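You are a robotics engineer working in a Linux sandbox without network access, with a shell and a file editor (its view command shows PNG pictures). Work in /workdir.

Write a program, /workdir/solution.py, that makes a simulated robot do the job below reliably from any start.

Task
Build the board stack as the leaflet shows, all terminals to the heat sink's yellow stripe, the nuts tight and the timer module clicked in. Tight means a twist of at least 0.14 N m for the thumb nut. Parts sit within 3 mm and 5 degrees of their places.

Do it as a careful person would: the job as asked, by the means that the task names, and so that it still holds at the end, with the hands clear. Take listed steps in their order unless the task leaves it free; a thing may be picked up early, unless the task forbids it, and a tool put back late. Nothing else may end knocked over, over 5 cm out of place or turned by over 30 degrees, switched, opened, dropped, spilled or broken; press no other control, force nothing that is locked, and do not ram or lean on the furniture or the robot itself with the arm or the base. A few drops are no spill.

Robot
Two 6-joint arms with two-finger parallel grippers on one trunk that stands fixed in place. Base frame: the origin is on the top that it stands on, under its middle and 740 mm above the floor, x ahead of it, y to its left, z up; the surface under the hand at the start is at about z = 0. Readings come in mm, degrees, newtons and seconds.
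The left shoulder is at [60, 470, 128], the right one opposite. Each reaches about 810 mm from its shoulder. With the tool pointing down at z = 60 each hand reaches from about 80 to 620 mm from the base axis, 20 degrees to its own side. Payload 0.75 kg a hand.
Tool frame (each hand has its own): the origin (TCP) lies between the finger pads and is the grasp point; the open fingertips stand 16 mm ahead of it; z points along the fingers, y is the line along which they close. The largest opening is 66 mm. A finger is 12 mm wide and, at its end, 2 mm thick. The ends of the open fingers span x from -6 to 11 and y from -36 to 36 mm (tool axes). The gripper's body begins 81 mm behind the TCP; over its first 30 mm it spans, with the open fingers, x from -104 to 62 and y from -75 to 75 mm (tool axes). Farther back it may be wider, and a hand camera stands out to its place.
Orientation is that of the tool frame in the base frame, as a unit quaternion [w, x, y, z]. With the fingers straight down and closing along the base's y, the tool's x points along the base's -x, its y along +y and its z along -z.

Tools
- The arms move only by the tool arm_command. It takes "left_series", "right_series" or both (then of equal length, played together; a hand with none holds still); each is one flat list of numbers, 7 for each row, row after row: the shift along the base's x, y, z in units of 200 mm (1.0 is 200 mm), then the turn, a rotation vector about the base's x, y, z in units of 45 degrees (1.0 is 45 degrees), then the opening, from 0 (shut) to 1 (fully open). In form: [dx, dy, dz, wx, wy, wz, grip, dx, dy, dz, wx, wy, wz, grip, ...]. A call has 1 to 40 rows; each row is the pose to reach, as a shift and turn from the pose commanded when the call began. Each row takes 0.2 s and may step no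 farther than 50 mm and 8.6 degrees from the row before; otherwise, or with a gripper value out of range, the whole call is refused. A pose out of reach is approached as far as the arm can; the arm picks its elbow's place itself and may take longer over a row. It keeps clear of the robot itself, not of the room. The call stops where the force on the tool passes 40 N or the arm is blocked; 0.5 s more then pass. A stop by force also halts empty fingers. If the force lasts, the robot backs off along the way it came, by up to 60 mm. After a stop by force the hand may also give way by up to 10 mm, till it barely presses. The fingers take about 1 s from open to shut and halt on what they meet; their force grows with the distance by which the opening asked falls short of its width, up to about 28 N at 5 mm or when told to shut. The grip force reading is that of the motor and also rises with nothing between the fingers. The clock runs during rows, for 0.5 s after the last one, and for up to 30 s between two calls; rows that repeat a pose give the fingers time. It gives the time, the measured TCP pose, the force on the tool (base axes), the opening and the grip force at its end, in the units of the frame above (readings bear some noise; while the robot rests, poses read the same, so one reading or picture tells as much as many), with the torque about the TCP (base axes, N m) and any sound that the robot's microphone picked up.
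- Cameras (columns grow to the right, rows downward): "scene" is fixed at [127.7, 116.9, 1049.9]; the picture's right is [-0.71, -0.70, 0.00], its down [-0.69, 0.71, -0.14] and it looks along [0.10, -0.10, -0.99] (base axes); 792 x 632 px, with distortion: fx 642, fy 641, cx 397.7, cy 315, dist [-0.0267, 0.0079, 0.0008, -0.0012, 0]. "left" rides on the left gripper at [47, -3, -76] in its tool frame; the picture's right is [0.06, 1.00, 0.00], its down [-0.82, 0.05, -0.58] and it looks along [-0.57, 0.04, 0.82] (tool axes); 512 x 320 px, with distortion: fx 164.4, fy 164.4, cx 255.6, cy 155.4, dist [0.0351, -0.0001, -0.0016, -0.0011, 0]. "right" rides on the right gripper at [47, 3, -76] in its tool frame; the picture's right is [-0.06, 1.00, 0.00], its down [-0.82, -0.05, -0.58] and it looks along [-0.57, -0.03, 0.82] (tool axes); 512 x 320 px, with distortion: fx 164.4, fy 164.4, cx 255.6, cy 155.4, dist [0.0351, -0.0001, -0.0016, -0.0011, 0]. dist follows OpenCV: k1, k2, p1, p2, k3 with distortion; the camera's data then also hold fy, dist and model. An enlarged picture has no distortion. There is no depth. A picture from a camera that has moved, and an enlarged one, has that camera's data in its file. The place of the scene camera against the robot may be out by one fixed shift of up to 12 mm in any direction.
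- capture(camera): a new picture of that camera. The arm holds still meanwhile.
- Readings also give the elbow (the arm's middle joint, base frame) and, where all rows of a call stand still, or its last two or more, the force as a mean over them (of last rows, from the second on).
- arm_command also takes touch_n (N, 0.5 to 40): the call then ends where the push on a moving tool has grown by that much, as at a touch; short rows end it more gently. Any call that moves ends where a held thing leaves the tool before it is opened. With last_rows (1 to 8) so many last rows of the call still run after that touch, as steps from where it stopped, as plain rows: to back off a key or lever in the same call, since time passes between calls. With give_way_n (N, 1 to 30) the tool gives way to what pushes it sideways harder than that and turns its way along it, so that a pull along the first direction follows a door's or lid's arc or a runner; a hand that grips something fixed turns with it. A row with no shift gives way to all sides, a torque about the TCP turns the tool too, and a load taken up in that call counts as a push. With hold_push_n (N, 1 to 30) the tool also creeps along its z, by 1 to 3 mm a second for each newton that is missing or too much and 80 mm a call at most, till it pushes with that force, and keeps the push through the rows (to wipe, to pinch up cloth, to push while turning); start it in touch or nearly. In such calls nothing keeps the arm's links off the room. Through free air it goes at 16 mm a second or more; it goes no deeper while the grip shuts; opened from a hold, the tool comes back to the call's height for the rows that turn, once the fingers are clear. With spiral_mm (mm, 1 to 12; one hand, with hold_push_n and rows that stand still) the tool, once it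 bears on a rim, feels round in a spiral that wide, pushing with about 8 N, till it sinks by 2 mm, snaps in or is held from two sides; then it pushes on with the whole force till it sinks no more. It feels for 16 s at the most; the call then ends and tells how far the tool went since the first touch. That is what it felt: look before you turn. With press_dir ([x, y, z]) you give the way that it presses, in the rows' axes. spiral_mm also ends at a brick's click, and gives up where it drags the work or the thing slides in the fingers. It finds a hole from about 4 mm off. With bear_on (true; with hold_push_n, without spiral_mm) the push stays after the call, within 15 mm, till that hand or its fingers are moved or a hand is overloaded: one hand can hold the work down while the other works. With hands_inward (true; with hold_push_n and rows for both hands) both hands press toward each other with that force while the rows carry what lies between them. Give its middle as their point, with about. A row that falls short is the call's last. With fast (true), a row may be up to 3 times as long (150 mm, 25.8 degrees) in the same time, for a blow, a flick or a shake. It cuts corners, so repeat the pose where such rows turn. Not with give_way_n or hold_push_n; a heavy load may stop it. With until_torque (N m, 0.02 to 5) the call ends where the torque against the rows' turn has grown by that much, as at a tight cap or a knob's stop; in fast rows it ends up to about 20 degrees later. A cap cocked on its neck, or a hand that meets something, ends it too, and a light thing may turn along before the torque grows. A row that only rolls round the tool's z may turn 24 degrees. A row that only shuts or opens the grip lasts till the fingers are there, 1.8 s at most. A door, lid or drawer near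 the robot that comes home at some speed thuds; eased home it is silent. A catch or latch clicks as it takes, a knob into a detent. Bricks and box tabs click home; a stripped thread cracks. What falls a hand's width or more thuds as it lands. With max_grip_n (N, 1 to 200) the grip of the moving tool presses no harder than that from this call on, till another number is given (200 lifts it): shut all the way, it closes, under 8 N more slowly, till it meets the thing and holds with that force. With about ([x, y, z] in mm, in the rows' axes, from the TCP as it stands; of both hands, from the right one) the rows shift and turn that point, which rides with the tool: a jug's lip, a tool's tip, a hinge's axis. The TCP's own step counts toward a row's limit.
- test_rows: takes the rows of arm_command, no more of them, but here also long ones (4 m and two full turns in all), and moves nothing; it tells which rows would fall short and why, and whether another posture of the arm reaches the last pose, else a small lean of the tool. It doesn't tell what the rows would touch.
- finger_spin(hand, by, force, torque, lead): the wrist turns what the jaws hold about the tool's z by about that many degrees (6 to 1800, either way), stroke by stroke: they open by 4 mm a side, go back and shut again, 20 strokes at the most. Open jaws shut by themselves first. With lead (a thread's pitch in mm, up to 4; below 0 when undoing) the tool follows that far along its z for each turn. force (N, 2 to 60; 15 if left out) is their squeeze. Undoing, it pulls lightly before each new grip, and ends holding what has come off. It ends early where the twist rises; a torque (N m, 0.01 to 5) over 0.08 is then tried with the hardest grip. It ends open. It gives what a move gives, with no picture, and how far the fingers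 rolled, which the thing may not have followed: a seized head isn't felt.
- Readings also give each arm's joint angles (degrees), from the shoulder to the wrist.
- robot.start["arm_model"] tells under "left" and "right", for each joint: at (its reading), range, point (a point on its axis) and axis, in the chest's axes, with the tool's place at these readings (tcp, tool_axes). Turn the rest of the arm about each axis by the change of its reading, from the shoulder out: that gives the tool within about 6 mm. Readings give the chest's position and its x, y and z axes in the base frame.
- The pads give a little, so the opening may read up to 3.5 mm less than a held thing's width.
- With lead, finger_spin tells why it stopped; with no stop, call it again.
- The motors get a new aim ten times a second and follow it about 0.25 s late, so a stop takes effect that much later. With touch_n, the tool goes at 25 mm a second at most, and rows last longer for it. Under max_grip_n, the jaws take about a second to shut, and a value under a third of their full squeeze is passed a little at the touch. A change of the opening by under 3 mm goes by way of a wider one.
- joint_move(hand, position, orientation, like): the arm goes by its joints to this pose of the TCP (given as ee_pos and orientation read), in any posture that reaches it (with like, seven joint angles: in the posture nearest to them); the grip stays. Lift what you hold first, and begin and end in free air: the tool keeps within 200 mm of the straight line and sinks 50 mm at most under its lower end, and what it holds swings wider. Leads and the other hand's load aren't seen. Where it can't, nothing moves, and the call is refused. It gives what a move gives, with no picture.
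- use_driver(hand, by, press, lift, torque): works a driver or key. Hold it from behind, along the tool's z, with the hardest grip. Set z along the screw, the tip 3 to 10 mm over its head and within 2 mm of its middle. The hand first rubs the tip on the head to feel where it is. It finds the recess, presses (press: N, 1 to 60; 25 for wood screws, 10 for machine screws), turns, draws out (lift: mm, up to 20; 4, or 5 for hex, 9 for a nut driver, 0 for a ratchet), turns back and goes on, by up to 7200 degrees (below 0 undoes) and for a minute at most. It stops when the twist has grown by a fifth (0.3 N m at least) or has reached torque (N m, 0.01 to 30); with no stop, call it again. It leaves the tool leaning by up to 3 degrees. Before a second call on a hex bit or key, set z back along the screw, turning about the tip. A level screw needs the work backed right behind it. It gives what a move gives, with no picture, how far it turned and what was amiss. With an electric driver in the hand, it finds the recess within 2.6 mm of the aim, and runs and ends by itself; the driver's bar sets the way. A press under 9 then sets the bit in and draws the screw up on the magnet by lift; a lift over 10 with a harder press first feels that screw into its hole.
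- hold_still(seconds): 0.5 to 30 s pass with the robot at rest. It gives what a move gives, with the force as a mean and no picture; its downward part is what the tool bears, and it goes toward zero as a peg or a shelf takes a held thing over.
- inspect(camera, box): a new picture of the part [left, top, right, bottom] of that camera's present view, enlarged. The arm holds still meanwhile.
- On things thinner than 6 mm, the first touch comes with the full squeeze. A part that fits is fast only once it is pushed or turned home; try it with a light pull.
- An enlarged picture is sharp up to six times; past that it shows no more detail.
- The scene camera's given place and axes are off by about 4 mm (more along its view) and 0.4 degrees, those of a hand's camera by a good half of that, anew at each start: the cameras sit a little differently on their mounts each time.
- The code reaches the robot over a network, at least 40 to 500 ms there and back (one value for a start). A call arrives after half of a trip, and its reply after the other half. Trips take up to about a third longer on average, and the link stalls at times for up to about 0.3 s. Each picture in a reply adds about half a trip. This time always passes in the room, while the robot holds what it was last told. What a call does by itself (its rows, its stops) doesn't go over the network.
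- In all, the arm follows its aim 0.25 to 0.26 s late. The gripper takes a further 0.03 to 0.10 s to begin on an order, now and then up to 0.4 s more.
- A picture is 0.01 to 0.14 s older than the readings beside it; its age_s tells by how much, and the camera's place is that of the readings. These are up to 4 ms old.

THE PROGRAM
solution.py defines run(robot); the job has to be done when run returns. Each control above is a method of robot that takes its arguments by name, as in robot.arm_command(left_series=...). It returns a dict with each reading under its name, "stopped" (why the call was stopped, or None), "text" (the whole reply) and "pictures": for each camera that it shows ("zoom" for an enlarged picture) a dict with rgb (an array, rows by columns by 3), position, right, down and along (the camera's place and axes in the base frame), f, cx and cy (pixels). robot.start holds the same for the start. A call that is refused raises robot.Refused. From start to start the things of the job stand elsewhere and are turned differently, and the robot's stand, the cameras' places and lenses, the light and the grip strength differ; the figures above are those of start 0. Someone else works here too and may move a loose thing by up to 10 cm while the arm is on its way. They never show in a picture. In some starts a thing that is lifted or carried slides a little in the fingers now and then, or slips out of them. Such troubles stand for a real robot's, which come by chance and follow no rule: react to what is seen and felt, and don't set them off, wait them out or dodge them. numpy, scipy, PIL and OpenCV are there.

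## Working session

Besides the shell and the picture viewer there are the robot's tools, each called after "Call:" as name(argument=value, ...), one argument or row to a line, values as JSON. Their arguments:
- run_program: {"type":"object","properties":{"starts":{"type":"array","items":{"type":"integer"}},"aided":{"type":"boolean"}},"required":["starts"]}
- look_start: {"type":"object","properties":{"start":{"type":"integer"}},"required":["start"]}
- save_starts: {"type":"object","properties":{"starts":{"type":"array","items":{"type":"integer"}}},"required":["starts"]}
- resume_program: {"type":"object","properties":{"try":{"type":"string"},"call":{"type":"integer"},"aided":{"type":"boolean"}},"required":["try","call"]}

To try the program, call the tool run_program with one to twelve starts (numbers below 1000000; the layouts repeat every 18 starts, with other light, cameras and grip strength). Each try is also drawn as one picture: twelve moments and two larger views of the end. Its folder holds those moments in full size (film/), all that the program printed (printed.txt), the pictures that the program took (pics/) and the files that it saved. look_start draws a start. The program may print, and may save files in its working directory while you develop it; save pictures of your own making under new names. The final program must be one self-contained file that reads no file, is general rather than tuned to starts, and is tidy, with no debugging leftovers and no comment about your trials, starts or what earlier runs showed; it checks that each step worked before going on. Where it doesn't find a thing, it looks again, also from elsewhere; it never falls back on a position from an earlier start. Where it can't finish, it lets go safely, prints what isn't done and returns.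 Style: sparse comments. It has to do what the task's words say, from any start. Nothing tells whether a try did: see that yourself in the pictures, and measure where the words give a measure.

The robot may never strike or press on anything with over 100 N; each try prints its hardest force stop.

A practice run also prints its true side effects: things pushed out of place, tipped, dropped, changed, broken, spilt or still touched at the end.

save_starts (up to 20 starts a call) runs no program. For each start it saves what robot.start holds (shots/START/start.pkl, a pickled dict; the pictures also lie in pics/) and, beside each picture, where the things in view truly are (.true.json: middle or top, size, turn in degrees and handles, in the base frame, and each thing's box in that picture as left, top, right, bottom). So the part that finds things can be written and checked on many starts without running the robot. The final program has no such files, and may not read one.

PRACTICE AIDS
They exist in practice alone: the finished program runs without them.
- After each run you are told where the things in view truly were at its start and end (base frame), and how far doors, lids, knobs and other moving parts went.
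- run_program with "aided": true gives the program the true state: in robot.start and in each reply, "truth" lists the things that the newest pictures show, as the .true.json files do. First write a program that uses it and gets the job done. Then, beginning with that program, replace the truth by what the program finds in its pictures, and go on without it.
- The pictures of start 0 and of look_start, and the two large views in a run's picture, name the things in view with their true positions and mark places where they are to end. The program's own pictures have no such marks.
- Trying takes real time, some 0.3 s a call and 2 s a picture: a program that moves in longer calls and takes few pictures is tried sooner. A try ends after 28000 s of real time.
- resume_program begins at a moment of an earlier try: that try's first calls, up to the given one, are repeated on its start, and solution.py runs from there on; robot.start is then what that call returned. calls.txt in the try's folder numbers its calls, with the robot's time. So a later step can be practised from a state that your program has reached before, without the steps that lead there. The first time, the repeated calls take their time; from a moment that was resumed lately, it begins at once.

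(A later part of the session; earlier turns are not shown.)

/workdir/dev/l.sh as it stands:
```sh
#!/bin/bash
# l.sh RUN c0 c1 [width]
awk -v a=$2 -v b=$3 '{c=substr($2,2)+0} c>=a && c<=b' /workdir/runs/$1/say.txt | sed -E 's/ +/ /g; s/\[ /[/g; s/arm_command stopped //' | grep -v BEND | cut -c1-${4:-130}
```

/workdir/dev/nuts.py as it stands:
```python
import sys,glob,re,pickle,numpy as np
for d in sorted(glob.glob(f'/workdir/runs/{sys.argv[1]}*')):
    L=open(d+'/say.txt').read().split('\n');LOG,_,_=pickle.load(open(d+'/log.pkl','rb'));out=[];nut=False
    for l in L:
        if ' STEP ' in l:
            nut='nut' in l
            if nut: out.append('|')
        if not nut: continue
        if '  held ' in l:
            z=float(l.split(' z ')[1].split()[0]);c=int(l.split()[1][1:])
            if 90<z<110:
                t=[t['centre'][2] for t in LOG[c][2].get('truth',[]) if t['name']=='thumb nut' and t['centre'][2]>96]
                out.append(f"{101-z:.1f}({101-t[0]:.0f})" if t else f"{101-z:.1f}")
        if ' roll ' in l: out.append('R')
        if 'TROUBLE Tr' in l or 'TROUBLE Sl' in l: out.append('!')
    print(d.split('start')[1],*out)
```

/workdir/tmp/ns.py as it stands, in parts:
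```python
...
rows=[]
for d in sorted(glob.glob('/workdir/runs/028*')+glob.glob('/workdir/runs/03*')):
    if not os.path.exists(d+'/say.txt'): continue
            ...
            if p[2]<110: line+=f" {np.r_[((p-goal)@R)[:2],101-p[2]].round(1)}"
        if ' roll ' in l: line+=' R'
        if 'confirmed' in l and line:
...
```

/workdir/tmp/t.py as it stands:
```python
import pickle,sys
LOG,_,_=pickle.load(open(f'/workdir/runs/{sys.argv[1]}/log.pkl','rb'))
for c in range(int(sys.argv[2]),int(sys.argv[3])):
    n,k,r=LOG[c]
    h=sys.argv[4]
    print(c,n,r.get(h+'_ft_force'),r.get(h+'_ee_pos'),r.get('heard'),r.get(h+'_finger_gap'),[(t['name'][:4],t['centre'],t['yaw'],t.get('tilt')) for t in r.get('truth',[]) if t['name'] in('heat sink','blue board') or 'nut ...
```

Call:
run_program(
  starts=[48,50,51,52,53,54,55,56,57,58,59,60],
  aided=true,
)

```text
start 48: the program ran to its end; ended at 1182 s after 649 calls; force stops 0; side effects: none; picture: runs/032_start48/film.png
truly, at the start (base frame, mm): stacking board middle [299.0, 345.0, 19.0], turned -106.0 degrees; stacking board middle [6.0, 241.0, 16.0], turned 151.0 degrees; stacking board middle [207.0, 274.0, 23.0], turned -93.0 degrees; spacer middle [382.0, -45.0, 12.0], turned -132.0 degrees; spacer middle [352.0, 137.0, 12.0], turned -53.0 degrees; spacer middle [126.0, 30.0, 12.0], turned -12.0 degrees; spacer middle [146.0, -240.0, 12.0], turned 52.0 degrees; spacer middle [387.0, 30.0, 12.0], turned -103.0 degrees; spacer middle [278.0, -201.0, 18.0], turned -143.0 degrees; spacer middle [324.0, -237.0, 18.0], turned 3.0 degrees; spacer middle [376.0, -182.0, 12.0], turned -132.0 degrees; thumb nut middle [151.0, -171.0, 7.0], turned 40.0 degrees; thumb nut middle [72.0, -299.0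, 7.0], turned 177.0 degrees; thumb nut middle [286.0, -439.0, 7.0], turned 57.0 degrees; timer module middle [375.0, -225.0, 14.0], turned -103.0 degrees; heat sink middle [258.0, -10.0, 49.0], turned -90.0 degrees
truly, at the end (base frame, mm): stacking board middle [259.0, -9.0, 41.0], turned -90.0 degrees; stacking board middle [259.0, -9.0, 67.0], turned -90.0 degrees; stacking board middle [258.0, -9.0, 94.0], turned -90.0 degrees; spacer middle [236.0, -72.0, 73.0], turned -126.0 degrees; spacer middle [236.0, 54.0, 46.0], turned -88.0 degrees; spacer middle [281.0, 53.0, 46.0], turned -15.0 degrees; spacer middle [281.0, 53.0, 73.0], turned -110.0 degrees; spacer middle [236.0, 54.0, 73.0], turned -122.0 degrees; spacer middle [281.0, -72.0, 46.0], turned 17.0 degrees; spacer middle [237.0, -72.0, 46.0], turned -109.0 degrees; thumb nut middle [281.0, -72.0, 94.0], turned -75.0 degrees; thumb nut middle [237.0, -72.0, 94.0], turned 136.0 degrees; thumb nut middle [237.0, 54.0, 94.0], turned -98.0 degrees; thumb nut middle [281.0, 54.0, 94.0], turned -94.0 degrees; timer module middle [271.0, -9.0, 102.0], turned -91.0 degrees; board rest middle [207.0, 274.0, 7.0], turned -93.0 degrees

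start 50: the program ran to its end; ended at 1229 s after 697 calls; force stops 0; side effects: none; picture: runs/032_start50/film.png
truly, at the start (base frame, mm): stacking board middle [331.0, 346.0, 21.0], turned -31.0 degrees; stacking board middle [30.0, 287.0, 18.0], turned -32.0 degrees; stacking board middle [195.0, 320.0, 23.0], turned -94.0 degrees; spacer middle [298.0, -74.0, 18.0], turned 72.0 degrees; spacer middle [108.0, -60.0, 12.0], turned 157.0 degrees; spacer middle [80.0, 28.0, 12.0], turned 142.0 degrees; spacer middle [377.0, -85.0, 12.0], turned 146.0 degrees; spacer middle [397.0, -135.0, 12.0], turned -158.0 degrees; spacer middle [138.0, -249.0, 12.0], turned 55.0 degrees; spacer middle [253.0, -126.0, 18.0], turned 61.0 degrees; spacer middle [328.0, -111.0, 18.0], turned 48.0 degrees; thumb nut middle [260.0, 224.0, 7.0], turned -52.0 degrees; thumb nut middle [160.0, -307.0, 7.0], turned 149.0 degrees; thumb nut middle [107.0, -156.0, 7.0], turned 70.0 degrees; thumb nut middle [380.0, 1.0, 7.0], turned -21.0 degrees; timer module middle [164.0, 93.0, 14.0], turned -176.0 degrees
truly, at the end (base frame, mm): stacking board middle [259.0, 90.0, 41.0], turned -90.0 degrees; stacking board middle [259.0, 90.0, 67.0], turned -90.0 degrees; stacking board middle [259.0, 90.0, 94.0], turned -91.0 degrees; spacer middle [280.0, 153.0, 73.0], turned 84.0 degrees; spacer middle [237.0, 153.0, 46.0], turned 170.0 degrees; spacer middle [236.0, 27.0, 73.0], turned 162.0 degrees; spacer middle [280.0, 27.0, 73.0], turned -143.0 degrees; spacer middle [237.0, 153.0, 73.0], turned 112.0 degrees; spacer middle [237.0, 27.0, 46.0], turned 82.0 degrees; spacer middle [280.0, 27.0, 46.0], turned 67.0 degrees; thumb nut middle [260.0, 224.0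, 7.0], turned -52.0 degrees; thumb nut middle [281.0, 27.0, 94.0], turned -85.0 degrees; thumb nut middle [237.0, 153.0, 94.0], turned -171.0 degrees; thumb nut middle [281.0, 153.0, 94.0], turned -58.0 degrees; timer module middle [164.0, 93.0, 14.0], turned -176.0 degrees; board rest middle [195.0, 320.0, 7.0], turned -94.0 degrees
FAILED Lost('no thumb nut was found') 2

start 51: the program ran to its end; ended at 1298 s after 646 calls; force stops 0; side effects: none; picture: runs/032_start51/film.png
truly, at the start (base frame, mm): stacking board middle [370.0, 250.0, 23.0], turned 62.0 degrees; stacking board middle [93.0, 301.0, 17.0], turned 10.0 degrees; stacking board middle [254.0, 234.0, 19.0], turned -118.0 degrees; spacer middle [422.0, 54.0, 12.0], turned 111.0 degrees; spacer middle [337.0, -90.0, 12.0], turned -135.0 degrees; spacer middle [425.0, -309.0, 12.0], turned 23.0 degrees; spacer middle [218.0, 42.0, 12.0], turned -169.0 degrees; spacer middle [436.0, -139.0, 12.0], turned -149.0 degrees; spacer middle [395.0, 119.0, 12.0], turned 21.0 degrees; spacer middle [428.0, -341.0, 12.0], turned -26.0 degrees; spacer middle [228.0, -56.0, 12.0], turned 149.0 degrees; thumb nut middle [476.0, -302.0, 7.0], turned 151.0 degrees; thumb nut middle [215.0, 93.0, 7.0], turned 161.0 degrees; thumb nut middle [438.0, -184.0, 7.0], turned 169.0 degrees; thumb nut middle [530.0, -183.0, 7.0], turned 41.0 degrees; timer module middle [402.0, -37.0, 14.0], turned 76.0 degrees
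truly, at the end (base frame, mm): stacking board middle [309.0, 39.0, 41.0], turned -91.0 degrees; stacking board middle [309.0, 39.0, 67.0], turned -90.0 degrees; stacking board middle [308.0, 40.0, 94.0], turned -90.0 degrees; spacer middle [331.0, 102.0, 73.0], turned 111.0 degrees; spacer middle [329.0, -24.0, 46.0], turned -140.0 degrees; spacer middle [330.0, -23.0, 73.0], turned 52.0 degrees; spacer middle [331.0, 102.0, 46.0], turned -156.0 degrees; spacer middle [287.0, 103.0, 73.0], turned -94.0 degrees; spacer middle [287.0, 103.0, 46.0], turned 21.0 degrees; spacer middle [286.0, -23.0, 73.0], turned 17.0 degrees; spacer middle [287.0, -23.0, 46.0], turned 145.0 degrees; thumb nut middle [330.0, -24.0, 94.0], turned -57.0 degrees; thumb nut middle [331.0, 102.0, 94.0], turned -69.0 degrees; thumb nut middle [287.0, 102.0, 94.0], turned -6.0 degrees; thumb nut middle [286.0, -24.0, 94.0], turned 131.0 degrees; timer module middle [320.0, 39.0, 102.0], turned -91.0 degrees

start 52: the program ran to its end; ended at 1165 s after 628 calls; force stops 0; side effects: none; picture: runs/032_start52/film.png
truly, at the start (base frame, mm): stacking board middle [430.0, 363.0, 9.0], turned -53.0 degrees; stacking board middle [266.0, 388.0, 17.0], turned -28.0 degrees; stacking board middle [84.0, 235.0, 9.0], turned 73.0 degrees; spacer middle [107.0, -33.0, 12.0], turned -49.0 degrees; spacer middle [373.0, 56.0, 12.0], turned -12.0 degrees; spacer middle [374.0, -190.0, 12.0], turned -69.0 degrees; spacer middle [35.0, -102.0, 12.0], turned -24.0 degrees; spacer middle [254.0, 186.0, 12.0], turned -121.0 degrees; spacer middle [160.0, 48.0, 12.0], turned -105.0 degrees; spacer middle [332.0, -336.0, 12.0], turned -3.0 degrees; spacer middle [63.0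, -195.0, 12.0], turned -24.0 degrees; thumb nut middle [223.0, -72.0, 7.0], turned -11.0 degrees; thumb nut middle [311.0, -302.0, 13.0], turned 108.0 degrees; thumb nut middle [285.0, -146.0, 13.0], turned -34.0 degrees; thumb nut middle [149.0, 1.0, 7.0], turned -4.0 degrees; timer module middle [144.0, -114.0, 14.0], turned -62.0 degrees
truly, at the end (base frame, mm): stacking board middle [257.0, 40.0, 41.0], turned -90.0 degrees; stacking board middle [257.0, 40.0, 67.0], turned -91.0 degrees; stacking board middle [257.0, 40.0, 94.0], turned -90.0 degrees; spacer middle [236.0, -23.0, 46.0], turned -68.0 degrees; spacer middle [279.0, 103.0, 73.0], turned -12.0 degrees; spacer middle [279.0, -23.0, 46.0], turned -54.0 degrees; spacer middle [235.0, 103.0, 73.0], turned -4.0 degrees; spacer middle [236.0, 103.0, 46.0], turned -140.0 degrees; spacer middle [235.0, -23.0, 73.0], turned 32.0 degrees; spacer middle [279.0, -23.0, 73.0], turned -53.0 degrees; thumb nut middle [235.0, 103.0, 94.0], turned -18.0 degrees; thumb nut middle [235.0, -23.0, 94.0], turned -112.0 degrees; thumb nut middle [279.0, -23.0, 94.0], turned 89.0 degrees; thumb nut middle [279.0, 103.0, 94.0], turned 132.0 degrees; timer module middle [269.0, 40.0, 102.0], turned -91.0 degrees; board rest middle [268.0, 300.0, 7.0], turned -90.0 degrees

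start 53: the program ran to its end; ended at 1025 s after 561 calls; force stops 0; side effects: none; picture: runs/032_start53/film.png
truly, at the start (base frame, mm): stacking board middle [465.0, 304.0, 12.0], turned -157.0 degrees; stacking board middle [192.0, 343.0, 20.0], turned 99.0 degrees; stacking board middle [441.0, 118.0, 9.0], turned -4.0 degrees; spacer middle [257.0, -71.0, 12.0], turned 56.0 degrees; spacer middle [269.0, 75.0, 12.0], turned -7.0 degrees; spacer middle [438.0, -133.0, 12.0], turned -8.0 degrees; spacer middle [162.0, -331.0, 12.0], turned -128.0 degrees; spacer middle [273.0, -126.0, 12.0], turned -23.0 degrees; spacer middle [562.0, -327.0, 12.0], turned 40.0 degrees; spacer middle [210.0, -151.0, 12.0], turned 82.0 degrees; spacer middle [276.0, -312.0, 6.0], turned 90.0 degrees; thumb nut middle [65.0, -154.0, 7.0], turned 17.0 degrees; thumb nut middle [235.0, -21.0, 7.0], turned 35.0 degrees; thumb nut middle [342.0, -339.0, 13.0], turned -149.0 degrees; thumb nut middle [493.0, -88.0, 7.0], turned -123.0 degrees; timer module middle [146.0, -182.0, 14.0], turned 116.0 degrees
truly, at the end (base frame, mm): stacking board middle [357.0, -10.0, 41.0], turned -90.0 degrees; stacking board middle [357.0, -10.0, 67.0], turned -90.0 degrees; stacking board middle [357.0, -11.0, 94.0], turned -90.0 degrees; spacer middle [335.0, 52.0, 46.0], turned 71.0 degrees; spacer middle [379.0, 53.0, 46.0], turned -36.0 degrees; spacer middle [335.0, -73.0, 46.0], turned -38.0 degrees; spacer middle [335.0, -73.0, 73.0], turned 85.0 degrees; spacer middle [335.0, 52.0, 73.0], turned 38.0 degrees; spacer middle [379.0, -73.0, 46.0], turned -67.0 degrees; thumb nut middle [379.0, -74.0, 94.0], turned 104.0 degrees; thumb nut middle [379.0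, 52.0, 94.0], turned 164.0 degrees; thumb nut middle [335.0, 52.0, 94.0], turned 49.0 degrees; thumb nut middle [335.0, -74.0, 94.0], turned -139.0 degrees; timer module middle [369.0, -10.0, 102.0], turned -90.0 degrees; board rest middle [307.0, 277.0, 7.0], turned -86.0 degrees; peg plate middle [361.0, -260.0, 7.0], turned -90.0 degrees

start 54: the program ran to its end; ended at 1194 s after 661 calls; force stops 0; side effects: none; picture: runs/032_start54/film.png
truly, at the start (base frame, mm): stacking board middle [469.0, 210.0, 9.0], turned 67.0 degrees; stacking board middle [200.0, 294.0, 18.0], turned -139.0 degrees; stacking board middle [341.0, 395.0, 23.0], turned -82.0 degrees; spacer middle [476.0, 83.0, 12.0], turned 100.0 degrees; spacer middle [402.0, -106.0, 18.0], turned -164.0 degrees; spacer middle [448.0, -39.0, 12.0], turned 73.0 degrees; spacer middle [412.0, -40.0, 12.0], turned -56.0 degrees; spacer middle [235.0, 135.0, 12.0], turned -120.0 degrees; spacer middle [297.0, -331.0, 12.0], turned 4.0 degrees; spacer middle [480.0, -120.0, 12.0], turned -28.0 degrees; spacer middle [465.0, 37.0, 12.0], turned -177.0 degrees; thumb nut middle [260.0, -68.0, 7.0], turned 131.0 degrees; thumb nut middle [223.0, -265.0, 7.0], turned 155.0 degrees; thumb nut middle [319.0, -278.0, 7.0], turned -76.0 degrees; thumb nut middle [256.0, 86.0, 7.0], turned 101.0 degrees; timer module middle [255.0, 181.0, 14.0], turned 4.0 degrees
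truly, at the end (base frame, mm): stacking board middle [357.0, 90.0, 41.0], turned -90.0 degrees; stacking board middle [357.0, 90.0, 67.0], turned -90.0 degrees; stacking board middle [357.0, 89.0, 94.0], turned -90.0 degrees; spacer middle [335.0, 152.0, 73.0], turned 100.0 degrees; spacer middle [379.0, 26.0, 46.0], turned -113.0 degrees; spacer middle [379.0, 152.0, 73.0], turned 58.0 degrees; spacer middle [335.0, 152.0, 46.0], turned -58.0 degrees; spacer middle [379.0, 152.0, 46.0], turned -123.0 degrees; spacer middle [335.0, 26.0, 73.0], turned 10.0 degrees; spacer middle [335.0, 27.0, 46.0], turned -10.0 degrees; spacer middle [379.0, 27.0, 73.0], turned -152.0 degrees; thumb nut middle [335.0, 152.0, 94.0], turned 115.0 degrees; thumb nut middle [335.0, 26.0, 94.0], turned -32.0 degrees; thumb nut middle [379.0, 26.0, 94.0], turned 116.0 degrees; thumb nut middle [379.0, 152.0, 94.0], turned -118.0 degrees; timer module middle [369.0, 89.0, 102.0], turned -90.0 degrees

start 55: the program ran to its end; ended at 1164 s after 576 calls; force stops 0; side effects: none; picture: runs/032_start55/film.png
truly, at the start (base frame, mm): stacking board middle [345.0, 257.0, 21.0], turned -178.0 degrees; stacking board middle [76.0, 220.0, 17.0], turned -79.0 degrees; stacking board middle [205.0, 266.0, 23.0], turned -74.0 degrees; spacer middle [385.0, 94.0, 12.0], turned 170.0 degrees; spacer middle [375.0, -271.0, 12.0], turned -124.0 degrees; spacer middle [300.0, -172.0, 18.0], turned -144.0 degrees; spacer middle [84.0, -272.0, 12.0], turned 125.0 degrees; spacer middle [386.0, -20.0, 12.0], turned -61.0 degrees; spacer middle [348.0, -115.0, 12.0], turned 159.0 degrees; spacer middle [80.0, -20.0, 12.0], turned -71.0 degrees; spacer middle [420.0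, -209.0, 12.0], turned -56.0 degrees; thumb nut middle [115.0, -223.0, 7.0], turned 24.0 degrees; thumb nut middle [340.0, -41.0, 7.0], turned -38.0 degrees; thumb nut middle [399.0, -152.0, 7.0], turned 44.0 degrees; thumb nut middle [384.0, -90.0, 7.0], turned 118.0 degrees; timer module middle [141.0, 34.0, 14.0], turned -162.0 degrees
truly, at the end (base frame, mm): stacking board middle [257.0, 40.0, 41.0], turned -90.0 degrees; stacking board middle [257.0, 40.0, 67.0], turned -90.0 degrees; stacking board middle [257.0, 39.0, 94.0], turned -90.0 degrees; spacer middle [279.0, 102.0, 46.0], turned 143.0 degrees; spacer middle [280.0, -23.0, 73.0], turned -96.0 degrees; spacer middle [236.0, 102.0, 73.0], turned -115.0 degrees; spacer middle [236.0, -23.0, 73.0], turned 133.0 degrees; spacer middle [279.0, 102.0, 73.0], turned -59.0 degrees; spacer middle [279.0, -24.0, 46.0], turned 173.0 degrees; spacer middle [235.0, 102.0, 46.0], turned -53.0 degrees; spacer middle [235.0, -23.0, 46.0], turned -25.0 degrees; thumb nut middle [279.0, -24.0, 94.0], turned 133.0 degrees; thumb nut middle [280.0, 102.0, 94.0], turned -65.0 degrees; thumb nut middle [236.0, 102.0, 94.0], turned -139.0 degrees; thumb nut middle [235.0, -24.0, 94.0], turned -126.0 degrees; timer module middle [269.0, 39.0, 102.0], turned -90.0 degrees

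start 56: the program ran to its end; ended at 1565 s after 817 calls; force stops 0; side effects: none; picture: runs/032_start56/film.png
truly, at the start (base frame, mm): stacking board middle [140.0, 253.0, 18.0], turned 15.0 degrees; stacking board middle [172.0, 89.0, 9.0], turned -179.0 degrees; stacking board middle [325.0, 349.0, 18.0], turned -37.0 degrees; spacer middle [447.0, -83.0, 12.0], turned 163.0 degrees; spacer middle [216.0, -215.0, 12.0], turned -119.0 degrees; spacer middle [258.0, -234.0, 12.0], turned 130.0 degrees; spacer middle [422.0, -225.0, 18.0], turned 23.0 degrees; spacer middle [242.0, -165.0, 12.0], turned -156.0 degrees; spacer middle [456.0, -379.0, 6.0], turned -11.0 degrees; spacer middle [500.0, -244.0, 6.0], turned 86.0 degrees; spacer middle [446.0, -24.0, 12.0], turned -158.0 degrees; thumb nut middle [444.0, 15.0, 7.0], turned -139.0 degrees; thumb nut middle [344.0, 132.0, 7.0], turned 75.0 degrees; thumb nut middle [308.0, -420.0, 7.0], turned -3.0 degrees; thumb nut middle [270.0, -73.0, 7.0], turned 61.0 degrees; timer module middle [116.0, -220.0, 14.0], turned -11.0 degrees
truly, at the end (base frame, mm): stacking board middle [358.0, -16.0, 47.0], turned -91.0 degrees; stacking board middle [358.0, -13.0, 73.0], turned -91.0 degrees; stacking board middle [358.0, -12.0, 99.0], turned -91.0 degrees; spacer middle [379.0, -77.0, 82.0], turned 160.0 degrees; spacer middle [337.0, 48.0, 48.0], turned -57.0 degrees; spacer middle [378.0, -78.0, 56.0], turned 144.0 degrees; spacer middle [381.0, 49.0, 74.0], turned 84.0 degrees; spacer middle [334.0, -77.0, 57.0], turned -9.0 degrees; spacer middle [337.0, 49.0, 75.0], turned -56.0 degrees; spacer middle [335.0, -76.0, 83.0], turned -138.0 degrees; thumb nut middle [160.0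, -107.0, 7.0], turned 52.0 degrees; thumb nut middle [382.0, 50.0, 95.0], turned -173.0 degrees; thumb nut middle [379.0, -76.0, 104.0], turned 121.0 degrees; thumb nut middle [338.0, 51.0, 96.0], turned -38.0 degrees; timer module middle [116.0, -220.0, 14.0], turned -11.0 degrees; peg plate middle [410.0, -267.0, 7.0], turned -96.0 degrees
FAILED Trouble('something is on the stud') 2

start 57: the program ran to its end; ended at 1327 s after 586 calls; force stops 0; side effects: none; picture: runs/032_start57/film.png
truly, at the start (base frame, mm): stacking board middle [242.0, 296.0, 21.0], turned -161.0 degrees; stacking board middle [21.0, 256.0, 18.0], turned 169.0 degrees; stacking board middle [35.0, 126.0, 9.0], turned -9.0 degrees; spacer middle [106.0, 45.0, 12.0], turned -77.0 degrees; spacer middle [272.0, -306.0, 18.0], turned -128.0 degrees; spacer middle [-75.0, -162.0, 12.0], turned -9.0 degrees; spacer middle [330.0, -408.0, 12.0], turned 95.0 degrees; spacer middle [472.0, -217.0, 12.0], turned -177.0 degrees; spacer middle [319.0, -47.0, 12.0], turned -15.0 degrees; spacer middle [419.0, -284.0, 12.0], turned 180.0 degrees; spacer middle [371.0, -324.0, 12.0], turned -176.0 degrees; thumb nut middle [17.0, -201.0, 7.0], turned -57.0 degrees; thumb nut middle [345.0, -164.0, 7.0], turned -106.0 degrees; thumb nut middle [234.0, -153.0, 7.0], turned 92.0 degrees; thumb nut middle [131.0, -128.0, 7.0], turned -123.0 degrees; timer module middle [313.0, 16.0, 14.0], turned 121.0 degrees
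truly, at the end (base frame, mm): stacking board middle [207.0, -10.0, 41.0], turned -90.0 degrees; stacking board middle [207.0, -10.0, 67.0], turned -90.0 degrees; stacking board middle [207.0, -10.0, 94.0], turned -91.0 degrees; spacer middle [186.0, -73.0, 46.0], turned -98.0 degrees; spacer middle [186.0, 53.0, 73.0], turned -53.0 degrees; spacer middle [229.0, -73.0, 73.0], turned -124.0 degrees; spacer middle [185.0, -73.0, 73.0], turned 0.0 degrees; spacer middle [186.0, 53.0, 46.0], turned -133.0 degrees; spacer middle [230.0, -73.0, 46.0], turned -146.0 degrees; thumb nut middle [185.0, -73.0, 94.0], turned 25.0 degrees; thumb nut middle [229.0, 53.0, 94.0], turned 8.0 degrees; thumb nut middle [185.0, 53.0, 94.0], turned -133.0 degrees; thumb nut middle [229.0, -73.0, 94.0], turned -60.0 degrees; timer module middle [219.0, -10.0, 102.0], turned -91.0 degrees; peg plate middle [203.0, -287.0, 7.0], turned -100.0 degrees; notebook middle [468.0, 470.0, 7.0], turned -96.0 degrees

start 58: the program ran to its end; ended at 1055 s after 574 calls; force stops 0; side effects: none; picture: runs/032_start58/film.png
truly, at the start (base frame, mm): stacking board middle [276.0, 308.0, 17.0], turned -104.0 degrees; stacking board middle [4.0, 173.0, 20.0], turned 59.0 degrees; stacking board middle [130.0, 248.0, 23.0], turned -86.0 degrees; spacer middle [54.0, -125.0, 12.0], turned 175.0 degrees; spacer middle [195.0, -370.0, 12.0], turned -148.0 degrees; spacer middle [135.0, -195.0, 12.0], turned 28.0 degrees; spacer middle [291.0, -52.0, 12.0], turned 27.0 degrees; spacer middle [205.0, -422.0, 12.0], turned -4.0 degrees; spacer middle [74.0, -70.0, 12.0], turned 6.0 degrees; spacer middle [94.0, 5.0, 12.0], turned 41.0 degrees; spacer middle [134.0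, 67.0, 12.0], turned 42.0 degrees; thumb nut middle [199.0, 163.0, 7.0], turned -164.0 degrees; thumb nut middle [93.0, -123.0, 7.0], turned 53.0 degrees; thumb nut middle [228.0, -249.0, 13.0], turned -133.0 degrees; thumb nut middle [432.0, -245.0, 7.0], turned 105.0 degrees; timer module middle [67.0, -334.0, 14.0], turned -111.0 degrees
truly, at the end (base frame, mm): stacking board middle [208.0, -11.0, 41.0], turned -90.0 degrees; stacking board middle [208.0, -10.0, 67.0], turned -91.0 degrees; stacking board middle [208.0, -11.0, 94.0], turned -91.0 degrees; spacer middle [186.0, -74.0, 46.0], turned 159.0 degrees; spacer middle [187.0, 53.0, 73.0], turned -71.0 degrees; spacer middle [185.0, -73.0, 73.0], turned 42.0 degrees; spacer middle [229.0, -74.0, 73.0], turned 40.0 degrees; spacer middle [229.0, -74.0, 46.0], turned -10.0 degrees; spacer middle [186.0, 52.0, 46.0], turned 68.0 degrees; thumb nut middle [231.0, 53.0, 94.0], turned -54.0 degrees; thumb nut middle [230.0, -73.0, 94.0], turned 149.0 degrees; thumb nut middle [186.0, -73.0, 94.0], turned -1.0 degrees; thumb nut middle [187.0, 53.0, 94.0], turned -180.0 degrees; timer module middle [220.0, -11.0, 102.0], turned -90.0 degrees; notebook middle [468.0, 470.0, 7.0], turned -96.0 degrees; peg plate middle [240.0, -225.0, 7.0], turned -89.0 degrees

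start 59: the program ran to its end; ended at 1205 s after 645 calls; force stops 0; side effects: none; picture: runs/032_start59/film.png
truly, at the start (base frame, mm): stacking board middle [382.0, 298.0, 19.0], turned 4.0 degrees; stacking board middle [82.0, 279.0, 18.0], turned 174.0 degrees; stacking board middle [252.0, 265.0, 23.0], turned -104.0 degrees; spacer middle [147.0, -358.0, 12.0], turned -112.0 degrees; spacer middle [269.0, -103.0, 6.0], turned 1.0 degrees; spacer middle [413.0, -72.0, 12.0], turned -35.0 degrees; spacer middle [113.0, -142.0, 12.0], turned -137.0 degrees; spacer middle [393.0, 11.0, 12.0], turned -5.0 degrees; spacer middle [402.0, 163.0, 12.0], turned 164.0 degrees; spacer middle [420.0, 109.0, 12.0], turned 104.0 degrees; spacer middle [272.0, -175.0, 18.0], turned -130.0 degrees; thumb nut middle [462.0, -224.0, 7.0], turned 121.0 degrees; thumb nut middle [198.0, -164.0, 7.0], turned 109.0 degrees; thumb nut middle [180.0, -241.0, 7.0], turned -38.0 degrees; thumb nut middle [187.0, -89.0, 7.0], turned -28.0 degrees; timer module middle [341.0, -340.0, 14.0], turned 118.0 degrees
truly, at the end (base frame, mm): stacking board middle [308.0, 40.0, 41.0], turned -90.0 degrees; stacking board middle [309.0, 41.0, 67.0], turned -90.0 degrees; stacking board middle [308.0, 40.0, 94.0], turned -90.0 degrees; spacer middle [330.0, -23.0, 73.0], turned 135.0 degrees; spacer middle [287.0, 104.0, 73.0], turned 171.0 degrees; spacer middle [286.0, -22.0, 73.0], turned -18.0 degrees; spacer middle [286.0, -23.0, 46.0], turned -152.0 degrees; spacer middle [330.0, 103.0, 73.0], turned -5.0 degrees; spacer middle [330.0, 104.0, 46.0], turned 148.0 degrees; spacer middle [287.0, 104.0, 46.0], turned 106.0 degrees; spacer middle [330.0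, -23.0, 46.0], turned -127.0 degrees; thumb nut middle [287.0, -23.0, 94.0], turned -128.0 degrees; thumb nut middle [287.0, 103.0, 94.0], turned -77.0 degrees; thumb nut middle [331.0, -23.0, 94.0], turned 72.0 degrees; thumb nut middle [331.0, 103.0, 94.0], turned -33.0 degrees; timer module middle [320.0, 40.0, 102.0], turned -91.0 degrees

start 60: the program ran to its end; ended at 1352 s after 767 calls; force stops 0; side effects: none; picture: runs/032_start60/film.png
truly, at the start (base frame, mm): stacking board middle [404.0, 259.0, 19.0], turned -122.0 degrees; stacking board middle [239.0, 334.0, 18.0], turned 64.0 degrees; stacking board middle [314.0, 487.0, 18.0], turned 135.0 degrees; spacer middle [272.0, -15.0, 12.0], turned -68.0 degrees; spacer middle [418.0, -253.0, 18.0], turned 178.0 degrees; spacer middle [456.0, 18.0, 12.0], turned -1.0 degrees; spacer middle [309.0, -173.0, 18.0], turned 156.0 degrees; spacer middle [533.0, -134.0, 12.0], turned 151.0 degrees; spacer middle [207.0, -153.0, 12.0], turned 141.0 degrees; spacer middle [211.0, 91.0, 12.0], turned 62.0 degrees; spacer middle [180.0, -111.0, 12.0], turned 111.0 degrees; thumb nut middle [211.0, -274.0, 7.0], turned -37.0 degrees; thumb nut middle [255.0, -233.0, 7.0], turned 64.0 degrees; thumb nut middle [459.0, 55.0, 7.0], turned -155.0 degrees; thumb nut middle [463.0, -299.0, 7.0], turned -178.0 degrees; timer module middle [399.0, -292.0, 14.0], turned -105.0 degrees
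truly, at the end (base frame, mm): stacking board middle [358.0, 91.0, 41.0], turned -90.0 degrees; stacking board middle [357.0, 91.0, 67.0], turned -90.0 degrees; stacking board middle [358.0, 91.0, 94.0], turned -91.0 degrees; spacer middle [336.0, 154.0, 46.0], turned -54.0 degrees; spacer middle [380.0, 28.0, 46.0], turned -158.0 degrees; spacer middle [336.0, 154.0, 73.0], turned -2.0 degrees; spacer middle [336.0, 28.0, 46.0], turned -158.0 degrees; spacer middle [336.0, 28.0, 73.0], turned 174.0 degrees; spacer middle [380.0, 28.0, 73.0], turned 81.0 degrees; thumb nut middle [336.0, 28.0, 94.0], turned 143.0 degrees; thumb nut middle [380.0, 28.0, 94.0], turned -117.0 degrees; thumb nut middle [380.0, 154.0, 94.0], turned 171.0 degrees; thumb nut middle [336.0, 154.0, 94.0], turned -131.0 degrees; timer module middle [370.0, 91.0, 102.0], turned -90.0 degrees; board rest middle [346.0, 385.0, 7.0], turned -110.0 degrees; peg plate middle [361.0, -160.0, 7.0], turned -90.0 degrees
```

```bash
cd /workdir; python3 dev/nuts.py 032; grep "TROUBLE\|FAILED" runs/032_start5[06]/say.txt | sed -E 's/ +/ /g; s/runs.032_start//; s/.say.txt//' | cut -c1-120; grep "STEP 1[1-5]" runs/032_start5[06]/say.txt | cut -c1-70
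```

```text
48 | 0.7(1) R 1.7(2) | 1.1(1) R 0.8(1) | 0.3(0) 0.5(0) ! 1.2(1) R 2.2(2) | 1.5(1) R 2.4(2)
50 | 0.6(1) R 1.6(2) | 1.0(1) R 2.3(2) | 1.2(1) R 2.0(2) |
51 | 0.3(0) 1.2(1) R 2.2(2) | 1.1(1) R 1.6(2) | 1.3(1) R 2.2(2) | 1.3(1) R 2.1(2)
52 | 1.4(1) R 2.0(2) | 1.2(1) R 2.7(2) | 1.3(1) R 2.7(2) | 1.4(1) R 2.3(2)
53 | 0.8(1) R 2.0(2) | 1.1(1) R 1.9(2) | -0.3(0) 0.9(1) R 1.6(2) | 0.9(1) R 1.6(2)
54 | 1.4(1) R 1.6(2) | 1.2(1) R 2.0(2) | 0.7(1) R 0.8(1) | 0.9(1) R 1.9(2)
55 | 1.2(1) R 2.1(2) | 1.1(1) R 2.3(2) | 1.2(1) R 2.3(2) | 1.3(1) R 2.1(2)
56 | 1.0(1) R 1.7(2) | 0.8(1) R 1.5(2) | 0.3(0) 0.2(0) 0.4(0) R 5.3 R -0.0(0) R 2.3(2) | 0.6(0) -8.2(-9) ! -8.2(-9) ! ! ! -8.6(-9) ! -9.0(-9)
57 | 1.0(1) R 2.1(2) | 1.0(1) R 1.9(2) | 1.3(1) R 2.0(2) | 1.3(1) R 2.0(2)
58 | 1.2(1) R 2.1(2) | 0.5(1) R 1.2(1) | 1.2(1) R 1.9(2) | 1.1(1) R 1.8(2)
59 | 1.2(1) R 1.6(2) | 1.0(1) R 2.1(2) | 0.6(1) R 1.8(2) | 0.8(1) R 1.6(2)
60 | 1.3(1) R 2.4(2) | ! ! 1.1(1) R 2.1(2) | 0.4(1) R 1.1(2) | 0.5(1) R 1.8(2)
50:1223.6 c695 FAILED Lost('no thumb nut was found')
50:1223.6 c695 TROUBLE None 
56: 114.3 c64 TROUBLE Mistake('the spacer was not where it was expected') 
56: 384.8 c215 TROUBLE Mistake('the spacer was not where it was expected') 
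56:1162.2 c577 TROUBLE Trouble('something is on the stud') 
56:1212.5 c607 TROUBLE Trouble('something is on the stud') 
56:1262.6 c637 TROUBLE Trouble('something is on the stud') 
56:1442.0 c745 TROUBLE Trouble('something is on the stud') 
56:1496.0 c777 TROUBLE Trouble('something is on the stud') 
56:1548.3 c809 FAILED Trouble('something is on the stud')
56:1548.3 c809 TROUBLE None 
56:1558.5 c814 TROUBLE None 
runs/032_start50/say.txt: 505.2 c308 STEP 11 thumb nut (-63, 22, 93.60
runs/032_start50/say.txt: 652.3 c378 STEP 12 thumb nut (-63, -22, 93.6
runs/032_start50/say.txt: 846.4 c471 STEP 13 thumb nut (63, 22, 93.600
runs/032_start50/say.txt:1028.0 c556 STEP 14 thumb nut (63, -22, 93.60
runs/032_start56/say.txt: 561.5 c313 STEP 11 thumb nut (-63, 22, 93.60
runs/032_start56/say.txt: 717.6 c377 STEP 12 thumb nut (-63, -22, 93.6
runs/032_start56/say.txt: 900.2 c452 STEP 13 thumb nut (63, 22, 93.600
runs/032_start56/say.txt:1085.9 c535 STEP 14 thumb nut (63, -22, 93.60
```

```bash
cd /workdir; dev/l.sh 032_start56 466 496 130 | grep -v "saw"; echo; dev/l.sh 032_start56 564 578 130;  python3 tmp/t.py 032_start56 566 578 right | sed 's/\.0//g' | grep -v inspect
```

```text
 925.1 c466 held [3.02 0.04 15.5 ] tilt 0.07 z 141.17 0.99/91 0.99/92 0.99/92 0.99/92 0.99/91
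 925.1 c467 pinpoint [-0.64 -0.46 -0. 0. 0. 0. ]
 928.7 c468 settle [0.1 -0.3 1.1 0.3 -0.3 -0.1] elbow 52
 930.4 c469 glide [1.1 0.7 3.4 0.3 -0.3 -0.2] F [0.2, -0.1, 11.3] gap 18.60
 930.4 c470 held [3.01 0.04 15.52] tilt 0.07 z 100.65 0.99/91 0.99/92 0.99/91 0.99/92 0.99/91
 932.5 c471 glide [-0.2 -0. -6.4 -0.4 0.3 0.2] F [-0.1, 0.0, -3.4] gap 18.60
 932.5 c472 held [2.99 0.03 15.56] tilt 0.19 z 136.01 0.99/91 0.99/92 0.99/91 1.00/92 1.00/92
 932.5 c473 pinpoint [-0.6 -0.37 -0.01 0. 0. 0. ]
 935.9 c474 settle [-0.3 -0.5 -0. -0.1 -0.1 -0. ] elbow 52
 937.6 c475 glide [0.8 0.3 3.3 0.2 -0.1 -0. ] F [-0.9, 0.5, 12.3] gap 18.60
 937.6 c476 held [3.03 0.04 15.49] tilt 0.12 z 100.81 0.99/91 0.99/92 0.99/91 1.00/93 0.99/91
 939.6 c477 glide [-0.7 -0.8 -7.5 -0.5 0.3 0.2] F [0.6, 0.2, -2.7] gap 18.60
 939.6 c478 held [2.97 0.02 15.59] tilt 0.30 z 134.62 1.00/93 1.00/92 0.99/91 1.00/92 1.00/92
 939.6 c479 pinpoint [-0.58 -0.24 -0. 0. 0. 0. ]
 943.1 c480 settle [-0.8 -0.6 1.4 -0.1 0. -0. ] elbow 52
 944.8 c481 glide [1.6 0.9 2.9 0.1 -0.3 -0. ] F [1.6, 2.3, 14.3] gap 18.60
 944.8 c482 held [2.91 0.04 15.29] tilt 1.77 z 100.59 0.99/91 0.99/93 0.99/92 0.99/93 0.98/91
 949.2 c483 roll [381.81 -105.51 111.46] Tz 0.01 gap 18.60 TRUTH thumb nut [387.0, -75.0, 96.0] yaw -125.0 tilt 3
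 949.2 c484 held [2.91 0.04 15.2 ] tilt 1.75 z 95.72 0.99/92 0.99/92 0.99/92 0.99/92 0.96/89
 950.7 c485 glide [0.1 -0.3 -0.8 -0.3 0.1 -0.2] F [-1.7, -2.9, -2.7] gap 18.60
 954.8 c486 roll [379.88 -101.53 122.89] Tz 0.00 gap 18.60 TRUTH thumb nut [388.0, -71.0, 108.0] yaw -166.0 tilt 1
 956.3 c487 glide [0. -0.1 -8.8 -0.8 0.5 0.1] F [1.2, 1.1, -4.0] gap 18.60
 956.3 c488 held [2.94 0.08 15.14] tilt 1.85 z 134.16 0.99/92 1.00/94 0.99/93 1.00/94 0.98/92
 956.3 c489 pinpoint [-0.7 -0.51 -0.01 0. 0. 0. ]
 962.0 c491 settle [-0.3 -0.3 -3.6 -0.4 0.3 0.1] elbow 55
 963.5 c492 glide [0.7 0.1 3.6 0.4 -0.5 0. ] F [1.2, 3.0, 12.1] gap 18.60
 963.5 c493 held [2.99 0.1 15.06] tilt 1.67 z 101.04 0.98/91 0.99/93 0.97/90 0.98/92 0.97/91
 968.2 c494 roll [374.38 -103.31 114.47] Tz 0.05 gap 18.60 TRUTH thumb nut [380.0, -73.0, 99.0] yaw -125.0 tilt 0
 968.2 c495 held [2.85 0.14 15.38] tilt 1.51 z 98.71 0.97/90 0.98/89 0.98/90 0.94/87 0.99/91
 969.8 c496 grip 30.60 -> 30.60 0.20

1142.0 c564 glide [-1.7 -1. -6.4 -0.7 0.4 0.4] F [0.0, 0.6, -3.3] gap 18.70
1147.0 c565 move right [327. -101. 158.] [-0.19 0.57 0.92 0.08 -0.19 -0.12]
1147.0 c566 held [2.71 0.02 15.55] tilt 0.26 z 143.16 1.00/89 1.00/89 1.00/89 1.00/89 1.00/88
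1147.0 c567 pinpoint [-0.02 -0.97 -0. 0. 0. 0. ]
1153.3 c569 settle [-0.1 -0.9 0.5 -0.2 -0.2 0.4] elbow 62
1155.0 c570 glide [1.3 0.2 2.8 0.4 -0.4 -0. ] F [1.2, 1.9, 12.1] gap 18.40
1155.0 c571 held [2.64 0.05 15.38] tilt 1.63 z 100.41 1.00/89 1.00/91 1.00/90 1.00/91 0.98/90
1157.1 c572 glide [-1.5 -0.2 -6.5 -0.6 0.2 0.1] F [0.4, 0.2, -4.1] gap 18.40
1157.1 c573 held [1.79 0.03 16.13] tilt 1.05 z 135.79 1.00/88 1.00/87 1.00/87 1.00/88 1.00/88
1157.1 c574 pinpoint [0. 0. 0. 0. 0. 0.]
1160.5 c575 settle [-0.3 -0. 0.3 0. -0.2 0.1] elbow 62
1162.2 c576 glide [0.3 0.1 12.4 0.9 -0.7 0.1] F [-3.0, -2.5, 20.8] gap 18.80
1162.2 c577 held [1.63 0.05 16.53] tilt 2.85 z 109.25 0.98/93 0.99/93 0.98/91 0.99/92 0.97/89
1162.2 c577 TROUBLE Trouble('something is on the stud') 
568 arm_command [0.3, 2.2, 0.7] [331.4, -66.4, 123.5] None 18.4 [('thum', [335, -71, 110], -54, 0), ('heat', [358, -10, 49], -90, 0)]
569 arm_command [0.9, 0.6, 0.4] [332, -67.7, 123.8] None 18.4 [('thum', [336, -72, 111], -53, 0), ('heat', [358, -10, 49], -90, 0)]
570 arm_command [1.2, 1.9, 12.1] [333.4, -66.7, 113.7] None 18.4 [('thum', [337, -71, 101], -53, 3), ('heat', [358, -10, 49], -90, 0)]
572 arm_command [0.4, 0.2, -4.1] [328.7, -66.7, 149.3] None 18.4 [('thum', [332, -72, 136], -50, 2), ('thum', [382, 55, 95], -173, 4), ('thum', [379, -71, 103], 121, 4), ('thum', [338, 55, 96], -38, 4), ('heat', [358, -11, 55], -91, 4)]
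575 arm_command [-1.4, -0.3, -4.2] [332.6, -65.7, 124.2] None 18.8 [('thum', [336, -70, 110], -50, 4), ('thum', [381, 54, 95], -172, 4), ('thum', [380, -71, 103], 122, 4), ('thum', [337, 55, 96], -37, 4), ('heat', [358, -11, 55], -91, 4)]
576 arm_command [-3, -2.5, 20.8] [333.1, -65.6, 123.9] None 18.8 [('thum', [336, -70, 110], -50, 3), ('thum', [381, 54, 95], -172, 4), ('thum', [380, -71, 103], 122, 4), ('thum', [337, 55, 96], -37, 4), ('heat', [358, -11, 55], -91, 4)]
```

```bash
cd /workdir; grep -c "thu\[2[56].\. *22" runs/032_start50/say.txt; dev/l.sh 032_start50 556 580 170 | grep -v move
```

```text
13
1028.0 c556 confirmed [0.04 -0.23 1.06 0.39 0.08 -0. ] 0.99/103 0.99/103
1028.0 c556 DONE 13 thumb nut
1028.0 c556 STEP 14 thumb nut (63, -22, 93.60000000000001)
1031.4 c558 SCENE
1031.4 c558 saw tim[164. 88.] spa[385. 150.]
1031.4 c559 SCENE
1031.4 c559 saw tim[164. 88.]
1038.8 c561 grip 66.00 -> 66.10 0.10
1038.8 c562 saw tim[161. 93.]
1041.0 c564 saw tim[159. 92.]
1043.2 c566 saw tim[164. 93.]
1045.7 c568 saw
1048.1 c570 saw
1051.0 c572 saw
1054.1 c574 saw
1056.2 c576 saw
1058.8 c578 saw
1061.1 c580 saw
```

```bash
cd /workdir; sed -i "s#glob.glob('/workdir/runs/028\*')+glob.glob('/workdir/runs/03\*')#glob.glob('/workdir/runs/'+sys.argv[1]+'*')#; s#if ' roll ' in l: line+=' R'#if ' roll ' in l: line+=' R'\n        if ' settle ' in l and line and 'R' not in line: line+=f' s{(vec(l)[:3]@R).round(1)}'#" tmp/ns.py; python3 tmp/ns.py 032 | cut -c4-110
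```

```text
/48 c343 el61 pp[0.6 -0.5] s[-0.3 -0.4 2.1] [1.1 0.3 0.7] R [1.4 0.2 1.6] cf[1.4 -0.]
/48 c405 el33 pp[0.6 -0.7] s[-0.3 -0. 4.2] [0.7 -0.9 1.1] R [0.3 -0.5 0.9] cf[0.5 -0.3]
/48 c467 el66 pp[0.1 0.2] s[ 0.  -0.4 -0.9] [ 3.1 -0.4  0.3]
/48 c475 el66 pp[-0.4  0.1] s[ 1.1 -0.6  1.3] [ 3.4 -0.2  0.5]
/48 c481 el67 pp[-0.5 -0.4] [-150.1 -202.9   66.3] s[ 0.4 -0.3 -0.9] s[ 0.4 -0.7 -0.8]
/48 c508 el66 pp[-0.4 -0.6] s[0.3 0.1 0.3] [0.4 -0.4 1.2] R [1. -0.2 2.2] cf[0.8 -0.1]
/48 c589 el72 pp[-0.2 0.1] s[-0.4 -0.3 1.2] [0.6 0.4 1.5] R [0.3 0.7 2.4] cf[0.4 0.8]
/50 c323 el85 pp[-0.5 0.9] s[-2.7 0.1 2.] [0.2 0.3 0.6] R [0.4 0.3 1.6] cf[0.4 0.6]
/50 c413 el90 pp[0.2 0.7] s[1. 0.2 3.5] [0.1 0.4 1.] R [-0. 0.4 2.3] cf[0.1 0.6]
/50 c489 el33 pp[-1.2 -0.5] s[-0.3 -0.3 1.8] [-1.1 -1.2 1.2] R [-0.6 -1. 2.] cf[-0.7 -1.3]
/51 c349 el68 pp[-0.8 -0.2] s[1.3 0.4 1.8] [ 1.6 -0.8  0.3]
/51 c355 el67 pp[-0.1 -0.] s[0.3 -0.5 -1.8] [0.7 -0.3 1.2] R [0.6 -0.2 2.2] cf[0.6 -0.2]
/51 c437 el74 pp[-0.2 0.6] s[0.4 0.5 1.6] [0.4 -0.6 1.1] R [0.8 -0.4 1.6] cf[0.5 -0.4]
/51 c495 el43 pp[-1.5 0.3] s[-0.4 0.3 -2.9] [-1.7 -0.1 1.4] R [-1. -0.6 2.1] cf[-0.4 -0.3]
/51 c560 el51 pp[-0.4 1.1] s[-0.8 0.6 3.2] [-0.2 -0.2 1.3] R [-0. -0.2 2.1] cf[0.2 0.2]
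/52 c356 el74 pp[-1.8 0.1] s[-1. 0.3 1.9] [-1. -0.4 1.4] R [-0.6 -0.5 2.] cf[-0.7 -0.5]
/52 c414 el80 pp[-1.5 -0.5] s[-1.3 -0.1 -0.3] [-1.3 -1. 1.2] R [-0.9 -0.9 2.6] cf[-0.9 -0.8]
/52 c477 el52 pp[-1. 0.4] s[1.3 -0.5 -1.7] [-0.7 0.5 1.3] R [-0.5 0.7 2.7] cf[-0.6 0.5]
/52 c553 el58 pp[-1.1 0.2] s[-0.8 -0.4 -0.5] [-0.3 0.4 1.4] R [-0.3 0.6 2.3] cf[-0.5 0.7]
/53 c294 el40 pp[0.3 -0.5] s[0.3 -0.5 -2.] [-0.4 -0.8 0.8] R [0.9 0.2 2.] cf[1. -0.]
/53 c376 el50 pp[0.1 0.3] s[0.3 0.5 3.] [0.1 -0.1 1.1] R [0.4 -0.1 1.9] cf[0.5 -0.3]
/53 c436 el49 pp[-0.7  0.5] s[ 0.1  0.6 -1. ] [-1.7  1.8 -0.3]
/53 c443 el49 pp[-0.3 0.5] s[0.9 0.2 2.3] [-0.2 0.2 0.9] R [0.3 0.1 1.6] cf[0.4 0.4]
/53 c498 el59 pp[-0.5 0.5] s[-0.1 -0.3 1.2] [-0.6 -0. 0.9] R [0.7 0.4 1.6] cf[0.3 0.4]
/54 c316 el69 pp[-0.6 -0.4] s[-0.3 0.6 -0.1] [-0.5 -0.4 1.4] R [0.2 -0.5 1.6] cf[0.2 -0.7]
/54 c385 el77 pp[-0.6 -0.6] s[0.3 0.2 1.2] [0.1 -0.9 1.2] R [0.4 -0.7 2.] cf[0.1 -0.7]
/54 c473 el35 pp[-0.2 -0.5] s[0.7 0.1 1.5] [0.4 -0.6 0.7] R [-0.3 -1.3 0.8] cf[0.3 -0.3]
/54 c584 el43 pp[-1.1 0.2] s[-0.3 0.2 0.2] [-0.7 0.1 0.9] R [-0.2 -0.1 1.9] cf[-0.3 -0.1]
/55 c296 el77 pp[-0.6 -0.7] s[-0.5 -0.5 0.6] [0.2 -0.9 1.2] R [0.8 -0.8 2.1] cf[0.6 -0.7]
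/55 c373 el82 pp[0.2 -0.5] s[0.4 0.5 -0.8] [0.3 -0.8 1.1] R [0.8 -1.2 2.3] cf[0.7 -0.9]
/55 c434 el52 pp[-1.5 0.5] s[-1. -0.1 0.4] [-1.3 0.5 1.2] R [-1.1 0.3 2.3] cf[-0.9 0.4]
/55 c500 el59 pp[-1.6 0.4] s[-0.3 0.3 0.8] [-0.9 0.7 1.4] R [0.1 0.7 2.1] cf[-0. 0.7]
/56 c328 el38 pp[-1. 0.8] s[0.6 -0.2 -0.1] [-0.5 0.8 1.] R [-0.5 1. 1.7] cf[-0.4 0.8]
/56 c395 el50 pp[-1.2 0.2] s[-1. -0.3 0.2] [-0.8 0.5 0.8] R [-0.6 0.7 1.5] cf[-0.7 0.8]
/56 c467 el47 pp[-0.8  0.2] s[-0.2 -0.3  1.1] [2.5 0.8 0.3]
/56 c473 el47 pp[-0.7  0.3] s[-0.6 -0.1  0. ] [1.9 1.1 0.2]
/56 c479 el47 pp[-0.5  0.3] s[-1.   0.3  1.4] [ 3.2 -0.3  0.4] R [ 2.1 -7.4  5.3] R
/56 c489 el47 pp[-0.8 0.2] s[-0.4 0.1 -3.6] [1.2 1.5 -0.] R [-0.2 -0.4 2.3] cf[-0. 0.]
/56 c567 el56 pp[-0.8 -0.5] s[-0.8 -0.4  0.5] [ 1.9 -0.7  0.6]
/56 c574 el57 pp[0. 0.] s[-0.2  0.3  0.3] [ 2.2  0.9 -8.3] [-142.7  184.1   64.9] s[0.1 1.1 1. ] s[-1.   0.
/56 c604 el57 pp[0. 0.] s[-0.3 -0.4  0.3] [ 1.3  0.  -8.2] [-58.9 201.5  65.1] s[ 0.2 -0.2  1.1] s[0.4 0.1 
/56 c634 el57 pp[0. 0.] s[ 0.1 -0.4  1.4] [-58.3 143.1  65.2] s[-0.9  0.1 -0.5] s[-0.3 -0.4 -0.1]
/56 c742 el57 pp[0. 0.] s[-0.4 -0.1  1.7] [-37.9 195.8  66.3] s[-1.  -0.4  0.6] s[-0.7 -0.4 -1.9]
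/56 c774 el57 pp[0. 0.] s[ 0.2 -0.5  1.6] [ 3.1 -0.2 -8.6] [-107.9   70.9   65.7] s[-0.1  0.4 -0.9] s[ 0.  
/57 c327 el34 pp[0. 0.3] s[0.8 0.6 0.1] [-0.3 0.3 1.] R [0.4 -0.8 2.1] cf[0.5 -0.8]
/57 c392 el36 pp[-0.3 -1.1] s[-0.9 -0.4 -5.4] [-0.4 -0.8 1.] R [0.5 -0.9 1.9] cf[0.6 -0.4]
/57 c457 el75 pp[-0.8 0.1] s[1.3 0.5 -0.5] [-0.6 0.1 1.3] R [-0.2 0.6 1.9] cf[-0.4 0.4]
/57 c518 el78 pp[-0.7 0.5] s[1.9 -0.1 3.2] [-0.4 0.4 1.3] R [-0.1 0.7 2.] cf[-0.2 0.5]
/58 c315 el70 pp[0.9 -0.2] s[-0.6 -0.4 1.4] [1.1 -0.3 1.2] R [1.3 -0.1 2.1] cf[1. -0.1]
/58 c382 el34 pp[-0.3 -0.8] s[0.4 0.4 2.6] [0. -0.9 0.5] R [0.1 -1.4 1.2] cf[0.4 -0.8]
/58 c452 el74 pp[-0.9 0.7] s[1. -0.3 2.3] [0.2 -0.3 1.2] R [0.7 -0.6 1.9] cf[0.7 -0.6]
/58 c509 el79 pp[-0. 0.4] s[0.3 0.2 0.4] [0. -0.5 1.1] R [0.6 -0.5 1.8] cf[0.5 -0.5]
/59 c336 el66 pp[1.1 0.6] s[-0.4 -0.2 0.2] [1.6 0.4 1.2] R [1.6 0.6 1.6] cf[1.5 0.5]
/59 c426 el73 pp[1.2 0.5] s[-0.2 0.4 1.3] [1.4 -0.2 1.] R [1.3 0.7 2.1] cf[1.2 0.6]
/59 c499 el41 pp[-0.6 0.2] s[0.1 0.6 2.4] [-0.1 0.1 0.6] R [0.3 0.1 1.8] cf[0.3 -0.]
/59 c566 el50 pp[0.1 1.2] s[0.2 -0.1 0.8] [0.6 0.7 0.8] R [0.8 1. 1.6] cf[0.4 0.7]
/60 c342 el69 pp[-0.3 0.3] s[-1. -0.2 0.3] [-0.1 0.8 1.3] R [-0.4 0.7 2.4] cf[-0.3 0.7]
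/60 c502 el77 pp[-0.6 0.8] s[-1.5 0.2 -0.8] [-0. 0.9 1.1] R [0.2 0.8 2.1] cf[0. 0.9]
/60 c594 el35 pp[-1.2 -0.3] s[0.8 0.2 -2.6] [-0.4 0.2 0.4] R [-0.9 -0.5 1.1] cf[-0.5 -0.3]
/60 c684 el43 pp[-1.4 -0.1] s[-0.1 -0.3 3.3] [-0.3 0.3 0.5] R [-1.1 -0.6 1.8] cf[-1. -0.2]
```

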